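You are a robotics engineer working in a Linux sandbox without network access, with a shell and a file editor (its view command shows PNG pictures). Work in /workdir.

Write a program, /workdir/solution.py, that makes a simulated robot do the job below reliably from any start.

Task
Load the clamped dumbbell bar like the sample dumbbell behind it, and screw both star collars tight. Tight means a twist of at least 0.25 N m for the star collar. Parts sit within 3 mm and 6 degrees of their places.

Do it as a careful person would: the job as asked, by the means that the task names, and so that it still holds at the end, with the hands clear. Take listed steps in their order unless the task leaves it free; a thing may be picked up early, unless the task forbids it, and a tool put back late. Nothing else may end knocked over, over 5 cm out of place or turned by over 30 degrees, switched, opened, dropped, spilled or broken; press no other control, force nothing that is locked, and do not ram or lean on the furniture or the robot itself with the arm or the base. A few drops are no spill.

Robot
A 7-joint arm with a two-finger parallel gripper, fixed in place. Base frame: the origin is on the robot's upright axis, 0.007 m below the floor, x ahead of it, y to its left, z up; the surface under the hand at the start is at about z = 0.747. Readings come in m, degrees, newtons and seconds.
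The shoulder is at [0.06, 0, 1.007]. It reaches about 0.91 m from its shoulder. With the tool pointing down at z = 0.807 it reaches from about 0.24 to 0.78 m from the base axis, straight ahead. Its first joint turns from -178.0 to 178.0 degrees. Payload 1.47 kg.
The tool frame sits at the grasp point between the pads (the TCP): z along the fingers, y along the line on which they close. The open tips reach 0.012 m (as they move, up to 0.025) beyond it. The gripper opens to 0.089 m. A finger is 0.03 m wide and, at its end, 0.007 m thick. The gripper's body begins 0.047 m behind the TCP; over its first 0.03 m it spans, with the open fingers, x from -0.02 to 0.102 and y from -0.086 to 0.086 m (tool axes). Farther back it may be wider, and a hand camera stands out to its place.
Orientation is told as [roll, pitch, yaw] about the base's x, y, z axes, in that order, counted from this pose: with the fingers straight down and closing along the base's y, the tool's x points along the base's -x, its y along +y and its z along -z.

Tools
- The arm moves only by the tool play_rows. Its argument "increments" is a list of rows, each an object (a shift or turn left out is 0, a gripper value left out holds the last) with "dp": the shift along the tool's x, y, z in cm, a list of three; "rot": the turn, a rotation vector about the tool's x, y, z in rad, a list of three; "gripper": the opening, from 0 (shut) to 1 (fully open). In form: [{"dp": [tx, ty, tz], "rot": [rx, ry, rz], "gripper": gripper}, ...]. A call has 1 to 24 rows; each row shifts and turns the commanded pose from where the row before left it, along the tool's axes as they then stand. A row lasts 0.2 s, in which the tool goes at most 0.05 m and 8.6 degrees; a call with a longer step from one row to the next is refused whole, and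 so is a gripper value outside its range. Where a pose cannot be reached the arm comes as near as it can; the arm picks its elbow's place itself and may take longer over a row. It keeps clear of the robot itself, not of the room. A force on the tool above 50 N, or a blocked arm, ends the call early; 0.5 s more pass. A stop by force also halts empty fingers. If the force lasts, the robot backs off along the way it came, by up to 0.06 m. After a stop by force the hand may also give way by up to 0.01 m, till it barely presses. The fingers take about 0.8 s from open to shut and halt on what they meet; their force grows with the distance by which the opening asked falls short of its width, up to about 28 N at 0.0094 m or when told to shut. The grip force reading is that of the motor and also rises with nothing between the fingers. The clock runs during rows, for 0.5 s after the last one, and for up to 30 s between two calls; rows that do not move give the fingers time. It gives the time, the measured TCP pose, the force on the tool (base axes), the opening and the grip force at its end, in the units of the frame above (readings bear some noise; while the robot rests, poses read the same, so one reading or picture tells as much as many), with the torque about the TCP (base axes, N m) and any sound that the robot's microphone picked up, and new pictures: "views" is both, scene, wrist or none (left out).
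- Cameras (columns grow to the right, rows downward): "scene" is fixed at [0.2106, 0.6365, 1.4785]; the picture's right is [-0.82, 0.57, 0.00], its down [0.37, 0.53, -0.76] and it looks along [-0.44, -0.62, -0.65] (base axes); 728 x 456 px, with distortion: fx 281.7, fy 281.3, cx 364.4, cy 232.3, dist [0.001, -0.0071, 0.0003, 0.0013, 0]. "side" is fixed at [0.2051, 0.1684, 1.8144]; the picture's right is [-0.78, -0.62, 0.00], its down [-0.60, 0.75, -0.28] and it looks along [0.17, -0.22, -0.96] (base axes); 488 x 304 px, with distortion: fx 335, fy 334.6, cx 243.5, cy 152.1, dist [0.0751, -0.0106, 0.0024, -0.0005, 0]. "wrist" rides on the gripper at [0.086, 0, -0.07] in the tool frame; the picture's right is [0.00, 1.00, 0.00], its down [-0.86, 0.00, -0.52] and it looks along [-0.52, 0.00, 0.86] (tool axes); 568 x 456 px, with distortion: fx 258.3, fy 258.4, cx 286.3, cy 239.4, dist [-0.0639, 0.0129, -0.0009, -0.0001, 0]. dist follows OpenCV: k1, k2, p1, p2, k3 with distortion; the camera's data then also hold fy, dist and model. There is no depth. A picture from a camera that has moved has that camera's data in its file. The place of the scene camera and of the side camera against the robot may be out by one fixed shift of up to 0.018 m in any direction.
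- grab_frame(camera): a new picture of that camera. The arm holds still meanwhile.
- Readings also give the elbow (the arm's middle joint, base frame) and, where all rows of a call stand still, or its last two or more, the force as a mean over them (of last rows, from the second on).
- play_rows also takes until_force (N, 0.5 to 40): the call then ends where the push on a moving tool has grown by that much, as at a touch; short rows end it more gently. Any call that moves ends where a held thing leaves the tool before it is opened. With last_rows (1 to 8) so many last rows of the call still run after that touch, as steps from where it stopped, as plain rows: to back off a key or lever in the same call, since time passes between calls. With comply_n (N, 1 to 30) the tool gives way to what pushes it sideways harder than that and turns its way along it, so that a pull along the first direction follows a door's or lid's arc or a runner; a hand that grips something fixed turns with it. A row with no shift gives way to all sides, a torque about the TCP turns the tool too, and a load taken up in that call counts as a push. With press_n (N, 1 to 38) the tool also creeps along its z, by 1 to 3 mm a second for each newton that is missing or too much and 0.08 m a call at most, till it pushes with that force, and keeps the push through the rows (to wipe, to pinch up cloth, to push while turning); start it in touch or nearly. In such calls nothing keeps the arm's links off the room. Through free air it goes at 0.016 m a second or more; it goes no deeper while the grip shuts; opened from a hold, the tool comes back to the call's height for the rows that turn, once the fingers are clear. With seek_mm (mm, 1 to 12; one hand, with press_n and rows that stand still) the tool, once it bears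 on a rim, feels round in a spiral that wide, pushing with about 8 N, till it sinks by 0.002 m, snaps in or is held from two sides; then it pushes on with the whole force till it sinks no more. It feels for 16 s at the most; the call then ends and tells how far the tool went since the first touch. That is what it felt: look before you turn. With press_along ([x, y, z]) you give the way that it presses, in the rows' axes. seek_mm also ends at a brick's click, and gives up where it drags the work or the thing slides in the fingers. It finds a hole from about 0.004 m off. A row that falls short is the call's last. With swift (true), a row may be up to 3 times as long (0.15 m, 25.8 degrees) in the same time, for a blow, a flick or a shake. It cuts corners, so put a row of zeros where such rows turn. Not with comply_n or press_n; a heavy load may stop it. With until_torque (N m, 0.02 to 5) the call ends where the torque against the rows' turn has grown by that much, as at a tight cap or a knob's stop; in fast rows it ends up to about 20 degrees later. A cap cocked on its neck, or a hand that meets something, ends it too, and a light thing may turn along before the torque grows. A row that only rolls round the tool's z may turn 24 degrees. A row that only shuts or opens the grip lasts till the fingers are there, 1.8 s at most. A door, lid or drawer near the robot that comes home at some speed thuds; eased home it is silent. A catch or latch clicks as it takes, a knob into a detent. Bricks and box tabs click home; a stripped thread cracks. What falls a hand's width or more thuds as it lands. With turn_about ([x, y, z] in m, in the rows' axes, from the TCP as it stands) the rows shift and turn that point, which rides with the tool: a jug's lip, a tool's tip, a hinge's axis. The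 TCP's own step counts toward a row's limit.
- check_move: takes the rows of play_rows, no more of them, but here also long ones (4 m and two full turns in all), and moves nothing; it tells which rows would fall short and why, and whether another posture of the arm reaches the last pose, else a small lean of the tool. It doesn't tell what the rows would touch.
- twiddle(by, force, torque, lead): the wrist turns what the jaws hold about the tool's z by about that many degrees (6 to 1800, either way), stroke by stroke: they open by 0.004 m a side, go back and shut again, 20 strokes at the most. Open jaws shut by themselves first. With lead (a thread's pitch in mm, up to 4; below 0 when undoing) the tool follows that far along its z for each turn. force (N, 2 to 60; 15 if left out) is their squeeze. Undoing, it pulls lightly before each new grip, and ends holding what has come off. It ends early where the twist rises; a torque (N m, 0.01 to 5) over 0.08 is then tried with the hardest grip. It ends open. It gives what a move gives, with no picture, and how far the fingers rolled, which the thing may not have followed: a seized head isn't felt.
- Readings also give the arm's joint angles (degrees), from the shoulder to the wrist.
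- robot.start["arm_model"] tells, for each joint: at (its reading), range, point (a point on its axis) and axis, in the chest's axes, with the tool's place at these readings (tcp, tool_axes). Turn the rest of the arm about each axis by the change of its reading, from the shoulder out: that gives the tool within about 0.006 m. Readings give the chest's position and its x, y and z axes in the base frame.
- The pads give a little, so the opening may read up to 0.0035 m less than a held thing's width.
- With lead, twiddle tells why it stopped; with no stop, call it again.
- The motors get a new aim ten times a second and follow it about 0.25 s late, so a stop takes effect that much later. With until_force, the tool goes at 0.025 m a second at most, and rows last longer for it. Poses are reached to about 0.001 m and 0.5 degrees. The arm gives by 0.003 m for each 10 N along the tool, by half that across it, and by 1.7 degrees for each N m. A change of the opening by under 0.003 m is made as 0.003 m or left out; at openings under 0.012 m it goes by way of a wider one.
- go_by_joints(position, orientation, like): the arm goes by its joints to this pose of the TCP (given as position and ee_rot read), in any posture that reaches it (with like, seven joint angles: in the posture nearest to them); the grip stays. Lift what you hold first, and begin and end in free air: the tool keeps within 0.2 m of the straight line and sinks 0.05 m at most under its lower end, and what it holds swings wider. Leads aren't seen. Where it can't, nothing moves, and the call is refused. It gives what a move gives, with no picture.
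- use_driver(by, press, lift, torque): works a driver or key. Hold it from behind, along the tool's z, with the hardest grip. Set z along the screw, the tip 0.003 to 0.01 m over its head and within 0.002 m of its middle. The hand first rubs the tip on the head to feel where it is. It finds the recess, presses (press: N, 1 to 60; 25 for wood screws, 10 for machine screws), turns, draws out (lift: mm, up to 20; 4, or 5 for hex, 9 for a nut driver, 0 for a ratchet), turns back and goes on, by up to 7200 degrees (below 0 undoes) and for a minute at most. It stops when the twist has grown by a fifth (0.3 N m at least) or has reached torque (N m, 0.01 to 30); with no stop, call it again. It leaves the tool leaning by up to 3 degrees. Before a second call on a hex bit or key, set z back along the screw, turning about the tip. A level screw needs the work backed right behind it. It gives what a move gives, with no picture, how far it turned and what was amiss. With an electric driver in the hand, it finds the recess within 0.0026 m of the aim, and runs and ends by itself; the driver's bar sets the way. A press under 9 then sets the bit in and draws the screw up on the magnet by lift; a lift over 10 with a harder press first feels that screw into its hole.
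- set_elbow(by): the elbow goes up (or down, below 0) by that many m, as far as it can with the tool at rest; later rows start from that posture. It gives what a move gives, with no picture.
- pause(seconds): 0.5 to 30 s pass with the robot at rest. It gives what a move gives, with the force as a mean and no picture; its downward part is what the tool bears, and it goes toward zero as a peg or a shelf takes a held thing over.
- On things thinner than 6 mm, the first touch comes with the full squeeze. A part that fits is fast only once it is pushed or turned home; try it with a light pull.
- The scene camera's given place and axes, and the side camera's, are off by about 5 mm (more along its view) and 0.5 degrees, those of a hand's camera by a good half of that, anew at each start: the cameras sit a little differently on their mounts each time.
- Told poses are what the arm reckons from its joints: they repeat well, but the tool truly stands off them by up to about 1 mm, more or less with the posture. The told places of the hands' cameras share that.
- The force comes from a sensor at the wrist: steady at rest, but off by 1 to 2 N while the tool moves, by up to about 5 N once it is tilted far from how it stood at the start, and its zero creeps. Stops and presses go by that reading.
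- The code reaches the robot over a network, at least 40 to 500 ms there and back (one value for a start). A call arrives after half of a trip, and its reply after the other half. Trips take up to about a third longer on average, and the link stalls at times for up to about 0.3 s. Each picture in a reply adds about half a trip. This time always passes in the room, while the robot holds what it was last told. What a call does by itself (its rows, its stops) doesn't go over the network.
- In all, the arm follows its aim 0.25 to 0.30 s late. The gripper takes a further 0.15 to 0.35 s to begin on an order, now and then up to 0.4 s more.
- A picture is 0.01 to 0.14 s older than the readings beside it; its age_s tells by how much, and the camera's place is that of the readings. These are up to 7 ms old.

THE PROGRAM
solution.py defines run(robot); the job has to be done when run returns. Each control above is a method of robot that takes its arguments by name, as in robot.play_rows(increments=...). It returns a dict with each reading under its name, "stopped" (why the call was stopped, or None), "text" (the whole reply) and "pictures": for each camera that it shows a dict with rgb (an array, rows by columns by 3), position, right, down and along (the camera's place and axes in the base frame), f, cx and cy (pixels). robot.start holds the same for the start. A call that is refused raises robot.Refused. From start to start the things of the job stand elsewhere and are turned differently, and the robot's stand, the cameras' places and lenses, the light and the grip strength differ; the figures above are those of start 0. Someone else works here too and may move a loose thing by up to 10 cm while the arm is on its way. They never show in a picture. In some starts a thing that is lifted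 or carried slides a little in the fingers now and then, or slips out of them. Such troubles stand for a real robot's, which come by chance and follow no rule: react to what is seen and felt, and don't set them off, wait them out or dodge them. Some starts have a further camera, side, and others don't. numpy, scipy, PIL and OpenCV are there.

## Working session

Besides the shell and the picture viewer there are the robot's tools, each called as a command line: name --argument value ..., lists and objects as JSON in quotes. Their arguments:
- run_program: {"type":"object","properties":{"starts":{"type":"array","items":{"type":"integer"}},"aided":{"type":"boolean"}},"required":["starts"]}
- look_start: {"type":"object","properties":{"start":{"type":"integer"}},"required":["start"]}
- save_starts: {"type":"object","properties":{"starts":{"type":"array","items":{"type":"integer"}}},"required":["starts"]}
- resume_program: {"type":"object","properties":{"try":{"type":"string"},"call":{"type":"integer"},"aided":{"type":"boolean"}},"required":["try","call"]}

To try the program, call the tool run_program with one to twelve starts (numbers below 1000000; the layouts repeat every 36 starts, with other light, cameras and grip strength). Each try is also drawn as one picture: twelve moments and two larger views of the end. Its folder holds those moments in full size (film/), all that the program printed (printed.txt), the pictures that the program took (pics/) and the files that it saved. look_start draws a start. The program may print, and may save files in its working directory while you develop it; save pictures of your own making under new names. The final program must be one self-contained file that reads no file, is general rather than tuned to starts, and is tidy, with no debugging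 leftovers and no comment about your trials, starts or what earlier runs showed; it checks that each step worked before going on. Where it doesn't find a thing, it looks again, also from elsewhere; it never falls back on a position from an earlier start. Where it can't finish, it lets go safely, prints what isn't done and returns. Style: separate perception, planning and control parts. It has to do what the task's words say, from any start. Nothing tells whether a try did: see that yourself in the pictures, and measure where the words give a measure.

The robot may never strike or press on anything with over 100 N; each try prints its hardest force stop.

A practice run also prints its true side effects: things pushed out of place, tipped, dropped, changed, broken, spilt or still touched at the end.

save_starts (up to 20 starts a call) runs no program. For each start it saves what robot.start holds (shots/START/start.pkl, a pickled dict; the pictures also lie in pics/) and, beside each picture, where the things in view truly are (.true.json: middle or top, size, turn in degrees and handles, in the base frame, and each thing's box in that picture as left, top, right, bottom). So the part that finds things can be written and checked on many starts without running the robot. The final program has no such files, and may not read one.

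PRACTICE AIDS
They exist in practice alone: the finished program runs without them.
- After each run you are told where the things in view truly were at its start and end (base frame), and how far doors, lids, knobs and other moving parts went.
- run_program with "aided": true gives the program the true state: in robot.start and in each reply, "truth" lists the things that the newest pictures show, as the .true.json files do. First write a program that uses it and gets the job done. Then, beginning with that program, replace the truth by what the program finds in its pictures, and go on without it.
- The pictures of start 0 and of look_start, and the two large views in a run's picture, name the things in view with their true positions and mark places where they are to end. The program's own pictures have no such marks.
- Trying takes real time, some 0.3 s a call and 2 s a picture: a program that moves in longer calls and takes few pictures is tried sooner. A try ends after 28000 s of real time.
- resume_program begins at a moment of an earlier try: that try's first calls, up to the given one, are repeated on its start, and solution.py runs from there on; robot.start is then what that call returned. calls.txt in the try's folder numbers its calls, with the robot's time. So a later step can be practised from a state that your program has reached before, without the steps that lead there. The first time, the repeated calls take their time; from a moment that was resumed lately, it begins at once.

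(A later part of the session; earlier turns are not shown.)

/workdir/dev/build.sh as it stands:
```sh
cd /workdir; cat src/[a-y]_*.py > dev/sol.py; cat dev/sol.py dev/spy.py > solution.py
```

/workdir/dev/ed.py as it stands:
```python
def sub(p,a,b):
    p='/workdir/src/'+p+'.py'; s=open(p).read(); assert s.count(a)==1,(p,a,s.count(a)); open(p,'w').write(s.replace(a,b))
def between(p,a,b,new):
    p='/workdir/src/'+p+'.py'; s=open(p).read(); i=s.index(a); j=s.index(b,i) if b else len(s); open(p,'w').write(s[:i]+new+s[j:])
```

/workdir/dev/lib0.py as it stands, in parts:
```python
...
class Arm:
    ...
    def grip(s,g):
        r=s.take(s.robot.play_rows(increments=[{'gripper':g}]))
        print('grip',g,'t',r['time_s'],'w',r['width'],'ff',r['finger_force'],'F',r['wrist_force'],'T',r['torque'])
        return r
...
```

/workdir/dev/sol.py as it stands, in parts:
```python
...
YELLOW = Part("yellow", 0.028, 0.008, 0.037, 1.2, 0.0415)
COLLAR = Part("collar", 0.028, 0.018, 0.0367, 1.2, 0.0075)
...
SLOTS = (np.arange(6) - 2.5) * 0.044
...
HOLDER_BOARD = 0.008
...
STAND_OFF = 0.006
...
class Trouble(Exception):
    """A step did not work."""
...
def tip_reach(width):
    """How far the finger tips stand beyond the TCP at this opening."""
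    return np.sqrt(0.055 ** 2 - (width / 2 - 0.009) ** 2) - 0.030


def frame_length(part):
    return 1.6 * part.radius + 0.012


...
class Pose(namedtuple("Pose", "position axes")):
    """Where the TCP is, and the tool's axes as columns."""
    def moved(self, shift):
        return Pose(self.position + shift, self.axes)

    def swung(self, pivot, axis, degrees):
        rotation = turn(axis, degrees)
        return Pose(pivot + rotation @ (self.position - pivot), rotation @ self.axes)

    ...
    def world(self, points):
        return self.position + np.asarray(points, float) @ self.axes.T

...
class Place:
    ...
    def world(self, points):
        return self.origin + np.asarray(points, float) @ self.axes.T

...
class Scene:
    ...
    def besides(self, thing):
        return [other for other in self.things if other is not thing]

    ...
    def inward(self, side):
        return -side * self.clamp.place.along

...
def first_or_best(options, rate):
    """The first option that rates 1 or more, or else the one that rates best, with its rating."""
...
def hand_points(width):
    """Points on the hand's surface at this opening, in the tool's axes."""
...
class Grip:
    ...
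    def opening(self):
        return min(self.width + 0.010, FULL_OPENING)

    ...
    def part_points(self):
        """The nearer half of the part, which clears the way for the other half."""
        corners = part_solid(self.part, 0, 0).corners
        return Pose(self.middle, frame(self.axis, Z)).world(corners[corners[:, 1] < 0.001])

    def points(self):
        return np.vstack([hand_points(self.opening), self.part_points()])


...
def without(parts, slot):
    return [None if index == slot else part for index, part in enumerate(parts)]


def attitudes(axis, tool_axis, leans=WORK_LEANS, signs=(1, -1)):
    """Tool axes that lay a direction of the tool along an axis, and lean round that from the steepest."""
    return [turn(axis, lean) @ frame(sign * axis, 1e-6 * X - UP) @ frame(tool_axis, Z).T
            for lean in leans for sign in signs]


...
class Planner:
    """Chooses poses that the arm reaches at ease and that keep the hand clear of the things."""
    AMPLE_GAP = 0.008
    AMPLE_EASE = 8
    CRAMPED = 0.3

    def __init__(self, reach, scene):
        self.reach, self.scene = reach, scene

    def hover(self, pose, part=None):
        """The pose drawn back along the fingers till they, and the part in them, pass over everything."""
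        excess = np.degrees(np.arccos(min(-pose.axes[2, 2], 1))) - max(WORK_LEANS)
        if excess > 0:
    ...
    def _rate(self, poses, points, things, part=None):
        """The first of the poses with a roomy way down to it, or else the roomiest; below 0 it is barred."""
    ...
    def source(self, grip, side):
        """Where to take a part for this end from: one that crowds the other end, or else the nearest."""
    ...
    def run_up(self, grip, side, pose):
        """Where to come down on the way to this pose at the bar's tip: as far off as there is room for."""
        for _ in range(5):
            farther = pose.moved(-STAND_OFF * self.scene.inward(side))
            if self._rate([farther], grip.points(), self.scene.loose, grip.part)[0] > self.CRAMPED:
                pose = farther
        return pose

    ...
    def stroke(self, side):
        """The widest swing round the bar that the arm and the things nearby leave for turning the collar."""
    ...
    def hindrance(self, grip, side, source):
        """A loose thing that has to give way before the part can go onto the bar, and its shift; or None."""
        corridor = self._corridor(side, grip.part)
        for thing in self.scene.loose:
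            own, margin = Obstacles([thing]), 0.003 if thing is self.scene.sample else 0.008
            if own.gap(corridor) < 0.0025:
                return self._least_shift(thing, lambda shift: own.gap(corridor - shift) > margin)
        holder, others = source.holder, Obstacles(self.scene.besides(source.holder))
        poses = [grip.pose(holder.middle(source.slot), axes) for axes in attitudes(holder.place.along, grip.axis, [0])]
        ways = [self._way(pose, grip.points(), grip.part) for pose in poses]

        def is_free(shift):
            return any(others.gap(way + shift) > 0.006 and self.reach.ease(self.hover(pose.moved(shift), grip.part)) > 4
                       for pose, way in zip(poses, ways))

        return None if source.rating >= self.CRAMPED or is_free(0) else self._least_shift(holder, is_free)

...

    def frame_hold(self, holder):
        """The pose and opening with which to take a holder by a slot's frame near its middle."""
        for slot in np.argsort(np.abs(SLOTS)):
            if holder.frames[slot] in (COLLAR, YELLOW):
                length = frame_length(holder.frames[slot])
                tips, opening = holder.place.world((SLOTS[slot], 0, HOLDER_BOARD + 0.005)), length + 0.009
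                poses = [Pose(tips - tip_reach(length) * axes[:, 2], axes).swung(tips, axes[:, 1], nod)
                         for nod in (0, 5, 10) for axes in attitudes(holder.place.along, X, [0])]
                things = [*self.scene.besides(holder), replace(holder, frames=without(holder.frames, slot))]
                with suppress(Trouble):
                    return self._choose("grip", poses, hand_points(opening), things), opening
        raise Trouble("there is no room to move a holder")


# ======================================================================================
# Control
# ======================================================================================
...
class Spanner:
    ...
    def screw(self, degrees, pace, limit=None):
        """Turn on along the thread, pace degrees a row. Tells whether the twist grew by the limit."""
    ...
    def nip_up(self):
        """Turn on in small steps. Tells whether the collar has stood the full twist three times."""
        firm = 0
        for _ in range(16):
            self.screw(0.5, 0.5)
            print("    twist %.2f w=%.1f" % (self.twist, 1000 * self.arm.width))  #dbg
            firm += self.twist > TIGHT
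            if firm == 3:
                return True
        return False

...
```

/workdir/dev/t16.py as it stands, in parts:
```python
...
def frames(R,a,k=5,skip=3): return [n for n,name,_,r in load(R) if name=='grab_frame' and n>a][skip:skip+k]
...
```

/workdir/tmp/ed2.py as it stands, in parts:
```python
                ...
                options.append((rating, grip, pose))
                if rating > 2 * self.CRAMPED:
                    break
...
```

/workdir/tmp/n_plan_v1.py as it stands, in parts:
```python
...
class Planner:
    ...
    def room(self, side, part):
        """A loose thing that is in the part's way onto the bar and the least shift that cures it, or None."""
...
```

```bash
cd /workdir && cp -r src tmp/src_031 && cat dev/ed.py && cat > tmp/e.py <<'E'
from ed import *
sub('n_plan','CRAMPED = 0.3','CRAMPED = 0.2')
sub('n_plan','''        for _ in range(5):
            farther = pose.moved(-STAND_OFF * self.scene.inward(side))
            if self._rate([farther], grip.points(), self.scene.loose, grip.part)[0] > self.CRAMPED:
                pose = farther
''','''        points = np.vstack([grip.points(), 2 * grip.middle - grip.part_points()])
        for _ in range(5):
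            farther = pose.moved(-STAND_OFF * self.scene.inward(side))
            if self._rate([farther], points, self.scene.loose, grip.part)[0] > 3 * self.CRAMPED:
                pose = farther
''')
sub('p_arm','''        firm = 0
        for _ in range(16):
            self.screw(0.5, 0.5)
''','''        firm = 0
        for _ in np.arange(0, min(8, self.stroke.last + 1 - self.lean), 0.5):
            self.screw(0.5, 0.5)
''')
sub('n_plan','self.width + 0.010','self.width + (0.010 if self.part is COLLAR else 0.013)')
E
dev/py tmp/e.py; sh dev/build.sh; (dev/py dev/t7.py 'range(0,36,2)' > tmp/t7a.txt &  dev/py dev/t7.py 'range(1,36,2)' > tmp/t7b.txt; wait); sort -n tmp/t7a.txt tmp/t7b.txt | grep "(\|SHIFT\|!"; dev/py dev/rs.py runs/02[2-8]* runs/03* | tail -60
```

```text
def sub(p,a,b):
    p='/workdir/src/'+p+'.py'; s=open(p).read(); assert s.count(a)==1,(p,a,s.count(a)); open(p,'w').write(s.replace(a,b))
def between(p,a,b,new):
    p='/workdir/src/'+p+'.py'; s=open(p).read(); i=s.index(a); j=s.index(b,i) if b else len(s); open(p,'w').write(s[:i]+new+s[j:])
1 | Xb Xc C0(0.2) in -20..26@0 | Xb Xc C0 in -38..22@0
3 | Xb Xy y0(0.3) Xc C0(0.2) in -28..10@0 | Xb Xy Xc C0 out 6..44@10
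4 | Xc C0(0.2) out -14..40@0 | Xc C0 in -22..30@0
5 | Xy y0(0.3) C0 in -26..20@0 | Xy C0 in -18..28@0
6 | SHIFT Sample0 18 h24 Xb C0 in -30..4@-2 | Xb C6(0.3) in -2..32@4
7 | Xb Xy y0(0.2) C0 in -24..26@0 | Xb Xy C0 in -18..32@0
10 | SHIFT Holder2 10 h10(0.3) Xb Xy y0(0.2) C0 in -26..14@0 | Xb Xy C0 out -2..42@4
12 | Xr Xb Xc C0 in -20..30@0 | SHIFT Sample0 18 h18 Xr Xb Xc C0 in -24..26@0
17 | SHIFT Holder1 20 h10(0.3) C0 in -12..30@0 | SHIFT Holder2 24 h10(0.3) C0 in -26..18@0
20 | Xb Xy y0(0.2) C0 in -20..40@0 | Xb Xy C0 in -34..26@0
30 | C0 out -14..38@0 | SHIFT Holder1 14 h10(0.3) C0 in -24..24@0
31 | C0(0.3) in -22..38@0 | C0 out -22..38@0
32 | Xy y0(0.3) Xc C6(0.2) in -24..22@0 | Xy Xc C0 in -18..30@0
33 | C0 in -20..28@0 | SHIFT Holder2 22 h5(0.0) C0 in -26..22@0
100 327 collar 0.19 0.16 [-182.   70.   26.] el1 err [ 1.  1. -1.] 90 axis[0. 1. 0.] w18 down1 [343, 345, 349] there is no room to take up the 
101 41 red 0.65 0.76 [175.  96.  55.] el48 err [0. 0. 1.] 137 axis[0. 1. 0.] w11 down48 [57, 59, 63] the fingers closed to 78 mm.
101 69 red 0.66 0.75 [176.  92.  55.] el48 err [0. 0. 1.] 137 axis[0. 1. 0.] w11 down48 [89, 93, 97] the fingers closed to 78 mm.
101 137 yellow 0.24 0.14 [158.  93.  35.] el10 err [-1.  0. -2.] 102 axis[0. 1. 0.] w8 down10 [189, 193, 197] the hand met something on its wa
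101 201 yellow 0.24 0.14 [158.  93.  36.] el10 err [ 0. -0. -1.] 101 axis[0. 1. 0.] w8 down10 [257, 261, 265] the hand met something on its wa
101 280 collar 0.40 0.24 [434.  49.   9.] el90 err [-0.  1.  0.] 0 axis[-0.8 -0.   0.6] w53 down52 [304, 306, 308] OK
102 43 red 0.71 0.54 [-202.  166.    5.] el90 err [-0. -1.  0.] 180 axis[-0.8 -0.   0.6] w35 down52 [61, 63, 67] the fingers closed to 63 mm.
102 76 red 0.69 0.91 [-224.  163.    5.] el90 err [-0. -1.  0.] 180 axis[-0.8 -0.   0.6] w35 down52 [92, 94, 98] the part has slipped out of the 
102 121 blue 0.60 0.55 [94.  1.  4.] el90 err [0. 0. 0.] 180 none [139, 141, 145] there is no room to take up the 
102 147 blue 0.60 0.55 [95.  0.  4.] el90 err [1. 1. 0.] 180 none [163, 165, 167] there is no room to take up the 
102 414 collar 0.53 0.31 [300.   4.   9.] el90 err None None axis[-0.7 -0.   0.7] w14 down45 [434, 438, 442] the hand met something on its wa
103 43 red 0.38 0.27 [-150.   -2.   48.] el1 err [1. 0. 0.] 90 axis[0. 1. 0.] w11 down10 [61, 63, 67] the fingers closed to 76 mm.
103 77 red 0.38 0.27 [-150.   -4.   48.] el1 err [0. 1. 1.] 90 axis[0. 1. 0.] w11 down10 [95, 97, 101] the fingers closed to 76 mm.
103 297 yellow 0.45 0.42 [127. 120.  38.] el0 err [-0. -0.  1.] 90 axis[0. 1. 0.] w8 down0 [314, 316, 320] the hand met something on its wa
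103 340 yellow 0.45 0.42 [127. 121.  38.] el0 err [-1. -0.  1.] 90 axis[0. 1. 0.] w8 down0 [357, 359, 363] the hand met something on its wa
103 394 collar 0.25 0.13 [214. 103.  35.] el3 err [-1.  0. -1.] 90 axis[1. 0. 0.] w53 down3 [410, 412, 416] the hand met something on its wa
103 435 collar 0.25 0.13 [213. 103.  34.] el1 err [-1. -1. -2.] 90 axis[1. 0. 0.] w53 down1 [453, 457, 461] the hand met something on its wa
t96 190 blue 0.40 0.34 [-103.   95.   45.] el1 err None None axis[0. 1. 0.] w9 down1 [208, 212, 221] OK
t96 247 yellow 0.47 0.41 [ 85. 129.  38.] el12 err None None axis[0. 1. 0.] w8 down12 [268, 272, 281] OK
t96 312 collar 0.67 0.41 [ 283. -177.    9.] el90 err None None none [330, 334, 336] the hand met something on its wa
t96 343 collar 0.66 0.29 [ 283. -178.    9.] el90 err None None none [363, 367, 369] the hand met something on its wa
t97 46 red 0.72 0.83 [156.   2.   5.] el90 err [0. 1. 1.] 0 axis[-0.8 -0.   0.6] w35 down52 [64, 68, 72] the fingers closed to 0 mm.
t97 81 red 0.75 0.94 [138. -31.   5.] el90 err [ 0. -0.  1.] 0 axis[-0.8 -0.   0.6] w35 down52 [101, 103, 107] the fingers closed to 0 mm.
t97 125 blue 0.44 0.26 [-167.   93.   45.] el0 err [-1.  0.  0.] 90 axis[0. 1. 0.] w9 down10 [143, 147, 156] OK
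t97 181 yellow 1.00 1.02 [230.  -1.   4.] el90 err None None axis[-0.8 -0.   0.6] w56 down52 [203, 207, 209] the hand met something on its wa
t97 213 yellow 0.97 0.97 [230.  -1.   4.] el90 err None None axis[-0.8 -0.   0.6] w56 down52 [233, 237, 239] OK
t97 285 collar 0.48 0.06 [-170.   90.   29.] el85 err [ 0. -1. -1.] 180 axis[-0.7 -0.   0.7] w14 down47 [399, 401, 403] the thread does not catch.
t97 448 collar 0.49 0.06 [-169.   90.   30.] el86 err [-0.  0. -0.] 180 axis[-0.7 -0.   0.7] w14 down49 [464, 466, 470] OK
t98 43 red 0.40 0.35 [-189.   77.   55.] el1 err [-1.  0. -0.] 90 axis[0. 1. 0.] w11 down1 [62, 66, 81] OK
t98 102 blue 0.47 0.38 [-140.   82.   45.] el9 err [0. 1. 0.] 82 axis[0. 1. 0.] w9 down9 [118, 120, 131] OK
t98 154 yellow 0.45 0.41 [-362.   56.   36.] el1 err [ 0.  1. -0.] 90 axis[-0.8 -0.   0.6] w16 down59 [175, 179, 194] OK
t98 218 collar 0.52 0.14 [-239.   57.   29.] el75 err [-2.  1. -0.] 176 axis[-0.7 -0.   0.7] w14 down47 [232, 234, 238] there is no room to take up the 
t98 240 collar 0.53 0.15 [-239.   57.   28.] el79 err [-2.  1. -0.] 176 axis[-0.8 -0.   0.6] w14 down51 [254, 256, 258] there is no room to take up the 
t99 45 red 0.41 0.32 [156.  -3.  47.] el1 err [-0.  0. -0.] 90 axis[0. 1. 0.] w11 down10 [63, 65, 69] the fingers closed to 36 mm.
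t99 76 red 0.39 0.28 [149.   6.  48.] el1 err [-0.  1.  1.] 89 axis[0. 1. 0.] w11 down1 [94, 96, 100] the fingers closed to 0 mm.
t99 120 blue 0.79 0.99 [219.  -6.   4.] el90 err [-1.  0.  0.] 0 axis[-0.8 -0.   0.6] w72 down52 [140, 144, 148] OK
t99 186 yellow 0.45 0.34 [ 90. 178.  39.] el0 err [0. 0. 2.] 90 axis[0. 1. 0.] w8 down0 [206, 208, 217] OK
t99 240 collar 0.23 0.13 [-226.  120.   34.] el3 err [ 1.  0. -1.] 90 axis[1. 0. 0.] w53 down3 [254, 256, 258] OK
135 238 collar 0.80 0.25 [ 73. 131.  17.] el65 err [-1. -1. -1.] 24 axis[-0.7 -0.   0.7] w14 down34 [258, 260, 264] the part has slipped out of the 
135 273 collar 0.68 0.20 [ 80. 138.  19.] el67 err [ 1. -1. -2.] 28 axis[-0.7 -0.   0.7] w14 down38 [295, 297, 301] the fingers closed to 0 mm.
135 309 collar 0.38 0.16 [92. 49.  9.] el90 err [ 0. -2.  0.] 0 axis[-0.8 -0.   0.6] w14 down52 [364, 366, 370] OK
137 119 blue 0.41 0.29 [292. 117.  44.] el1 err [ 1.  0. -1.] 90 axis[0. 1. 0.] w9 down1 [137, 141, 152] OK
143 49 red 0.82 0.92 [-206.   -3.    5.] el90 err [1. 0. 0.] 0 axis[-0.8 -0.   0.6] w35 down52 [65, 67, 71] the part has slipped out of the 
143 80 red 0.83 0.89 [-210.    8.    5.] el90 err [ 1. -0.  0.] 0 axis[-0.8 -0.   0.6] w35 down52 [96, 98, 102] the part has slipped out of the 
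143 114 red 0.40 0.32 [-263.  -53.   47.] el1 err [ 0. -1. -1.] 90 axis[0. 1. 0.] w11 down1 [164, 166, 170] the part has slipped out of the 
143 181 red 0.42 0.32 [-192.    2.   48.] el0 err [-0. -1. -0.] 90 axis[0. 1. 0.] w11 down10 [199, 201, 210] OK
146 184 collar 0.46 0.28 [-108.  -41.    9.] el90 err [-1.  1.  0.] 0 none [198, 200, 204] there is no room to take up the 
146 207 collar 0.46 0.29 [-108.  -42.    9.] el90 err [0. 1. 0.] 0 none [221, 223, 227] there is no room to take up the 
146 230 collar 0.46 0.29 [-108.  -41.    9.] el90 err [-0.  0.  0.] 0 none [244, 246, 250] there is no room to take up the 
146 253 collar 0.45 0.28 [-108.  -41.    9.] el90 err [-1.  1.  0.] 0 none [267, 269, 273] there is no room to take up the 
146 276 collar 0.46 0.28 [-108.  -42.    9.] el90 err [-0.  1.  0.] 0 none [290, 292, 296] there is no room to take up the 
150 381 yellow 0.48 0.47 [190.  51.  37.] el9 err [-0.  0.  1.] 98 axis[0. 1. 0.] w8 down14 [404, 408, 420] OK
151 167 collar 0.66 0.17 [-169.  157.   26.] el76 err [-1.  1. -2.] 18 axis[-0.8 -0.   0.6] w53 down38 [219, 221, 225] OK
151 273 red 0.35 0.36 [142. 109.  55.] el1 err [-1.  0. -0.] 90 axis[0. 1. 0.] w11 down1 [294, 298, 309] OK
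152 242 red 0.42 0.37 [239. -75.  47.] el0 err [ 0. -1.  0.] 90 axis[0. 1. 0.] w11 down0 [264, 266, 270] the hand met something on its wa
152 292 red 0.38 0.33 [240. -75.  47.] el0 err [ 0. -2.  0.] 90 axis[0. 1. 0.] w11 down0 [314, 316, 320] the hand met something on its wa
152 342 red 0.41 0.37 [238. -74.  47.] el0 err [-1. -2. -1.] 90 axis[0. 1. 0.] w11 down0 [364, 366, 370] the hand met something on its wa
152 392 red 0.40 0.34 [285. -87.  48.] el0 err [ 1. -1.  1.] 90 axis[0. 1. 0.] w11 down10 [414, 416, 420] the hand met something on its wa
152 442 red 0.39 0.33 [240. -75.  47.] el0 err [ 0. -1. -1.] 90 axis[0. 1. 0.] w11 down0 [464, 466, 470] the hand met something on its wa
155 120 blue 0.42 0.33 [188. 169.  44.] el0 err [-0. -0. -1.] 90 axis[0. 1. 0.] w9 down0 [140, 142, 152] OK
```

```bash
cd /workdir && cat > tmp/e.py <<'E'
from ed import *
sub('n_plan','CRAMPED = 0.2','CRAMPED = 0.3')
sub('n_plan','3 * self.CRAMPED','2 * self.CRAMPED')
sub('n_plan','self.width + (0.010 if self.part is COLLAR else 0.013)','self.width + 0.010')
sub('n_plan','return None if source.rating >= self.CRAMPED or','return None if source.rating > self.CRAMPED / 2 or')
between('n_plan','    def frame_hold',None,'''    def frame_hold(self, holder):
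        """The pose and opening with which to take a holder by a slot's frame, near its middle if there is room."""
        holds = []
        for slot in np.argsort(np.abs(SLOTS)):
            if holder.frames[slot] in (COLLAR, YELLOW):
                length = frame_length(holder.frames[slot])
                tips, opening = holder.place.world((SLOTS[slot], 0, HOLDER_BOARD + 0.005)), length + 0.009
                poses = [Pose(tips - tip_reach(length) * axes[:, 2], axes).swung(tips, axes[:, 1], nod)
                         for nod in (0, 5, 10) for axes in attitudes(holder.place.along, X, [0])]
                things = [*self.scene.besides(holder), replace(holder, frames=without(holder.frames, slot))]
                holds.append((*self._rate(poses, hand_points(opening), things), opening))
        rating, hold = first_or_best(holds, lambda hold: hold[0] / self.CRAMPED)
        if rating < 0:
            raise Trouble("there is no room to move a holder")
        return hold[1:]
''')
E
dev/py tmp/e.py; sh dev/build.sh; (dev/py dev/t7.py 'range(0,36,2)' > tmp/t7a.txt &  dev/py dev/t7.py 'range(1,36,2)' > tmp/t7b.txt; wait); sort -n tmp/t7a.txt tmp/t7b.txt | grep "(\|SHIFT\|!"
```

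```text
3 | Xb Xy y12(0.4) C0 in -28..10@0 | Xb Xy C6(0.3) out 6..44@10
4 | C0 out -14..40@0 | C6(0.3) in -22..30@0
5 | Xy y12(0.4) C0 in -26..20@0 | Xy C0 in -18..28@0
6 | SHIFT Sample0 18 h24 Xb C0 in -30..4@-2 | Xb C6(0.3) in -2..32@4
7 | Xb Xy y12(0.4) C0 in -24..26@0 | Xb Xy C0 in -18..32@0
10 | SHIFT Holder2 10 h10 Xb Xy y12(0.4) C0 in -26..14@0 | Xb Xy C0 out -2..42@4
12 | Xr Xb Xc C0 in -20..30@0 | SHIFT Sample0 18 h18 Xr Xb Xc C0 in -24..26@0
17 | SHIFT Holder1 20 h10 C0 in -12..30@0 | SHIFT Holder2 24 h10 C0 in -26..18@0
20 | Xb Xy y12(0.4) C0 in -20..40@0 | Xb Xy C0 in -34..26@0
30 | Xb b18(0.4) C0 out -14..38@0 | Xb C0 in -24..24@0
31 | C0(0.3) in -22..38@0 | C0 out -22..38@0
32 | Xy y12(0.4) C0 in -24..22@0 | Xy C6(0.3) in -18..30@0
33 | Xb b0(0.4) C0 in -20..28@0 | Xb C0 in -26..22@0
```

```bash
cd /workdir && cat > tmp/e.py <<'E'
from ed import *
sub('n_plan','CRAMPED = 0.3\n','CRAMPED = 0.3\n    TOO_CRAMPED = 0.15\n')
sub('n_plan','source.rating > self.CRAMPED / 2 or','source.rating > self.TOO_CRAMPED or')
sub('n_plan','hold[0] / self.CRAMPED','hold[0] / self.TOO_CRAMPED')
E
dev/py tmp/e.py; sh dev/build.sh; python -c "import ast;ast.parse(open('solution.py').read())"
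```

```text
(no output)
```

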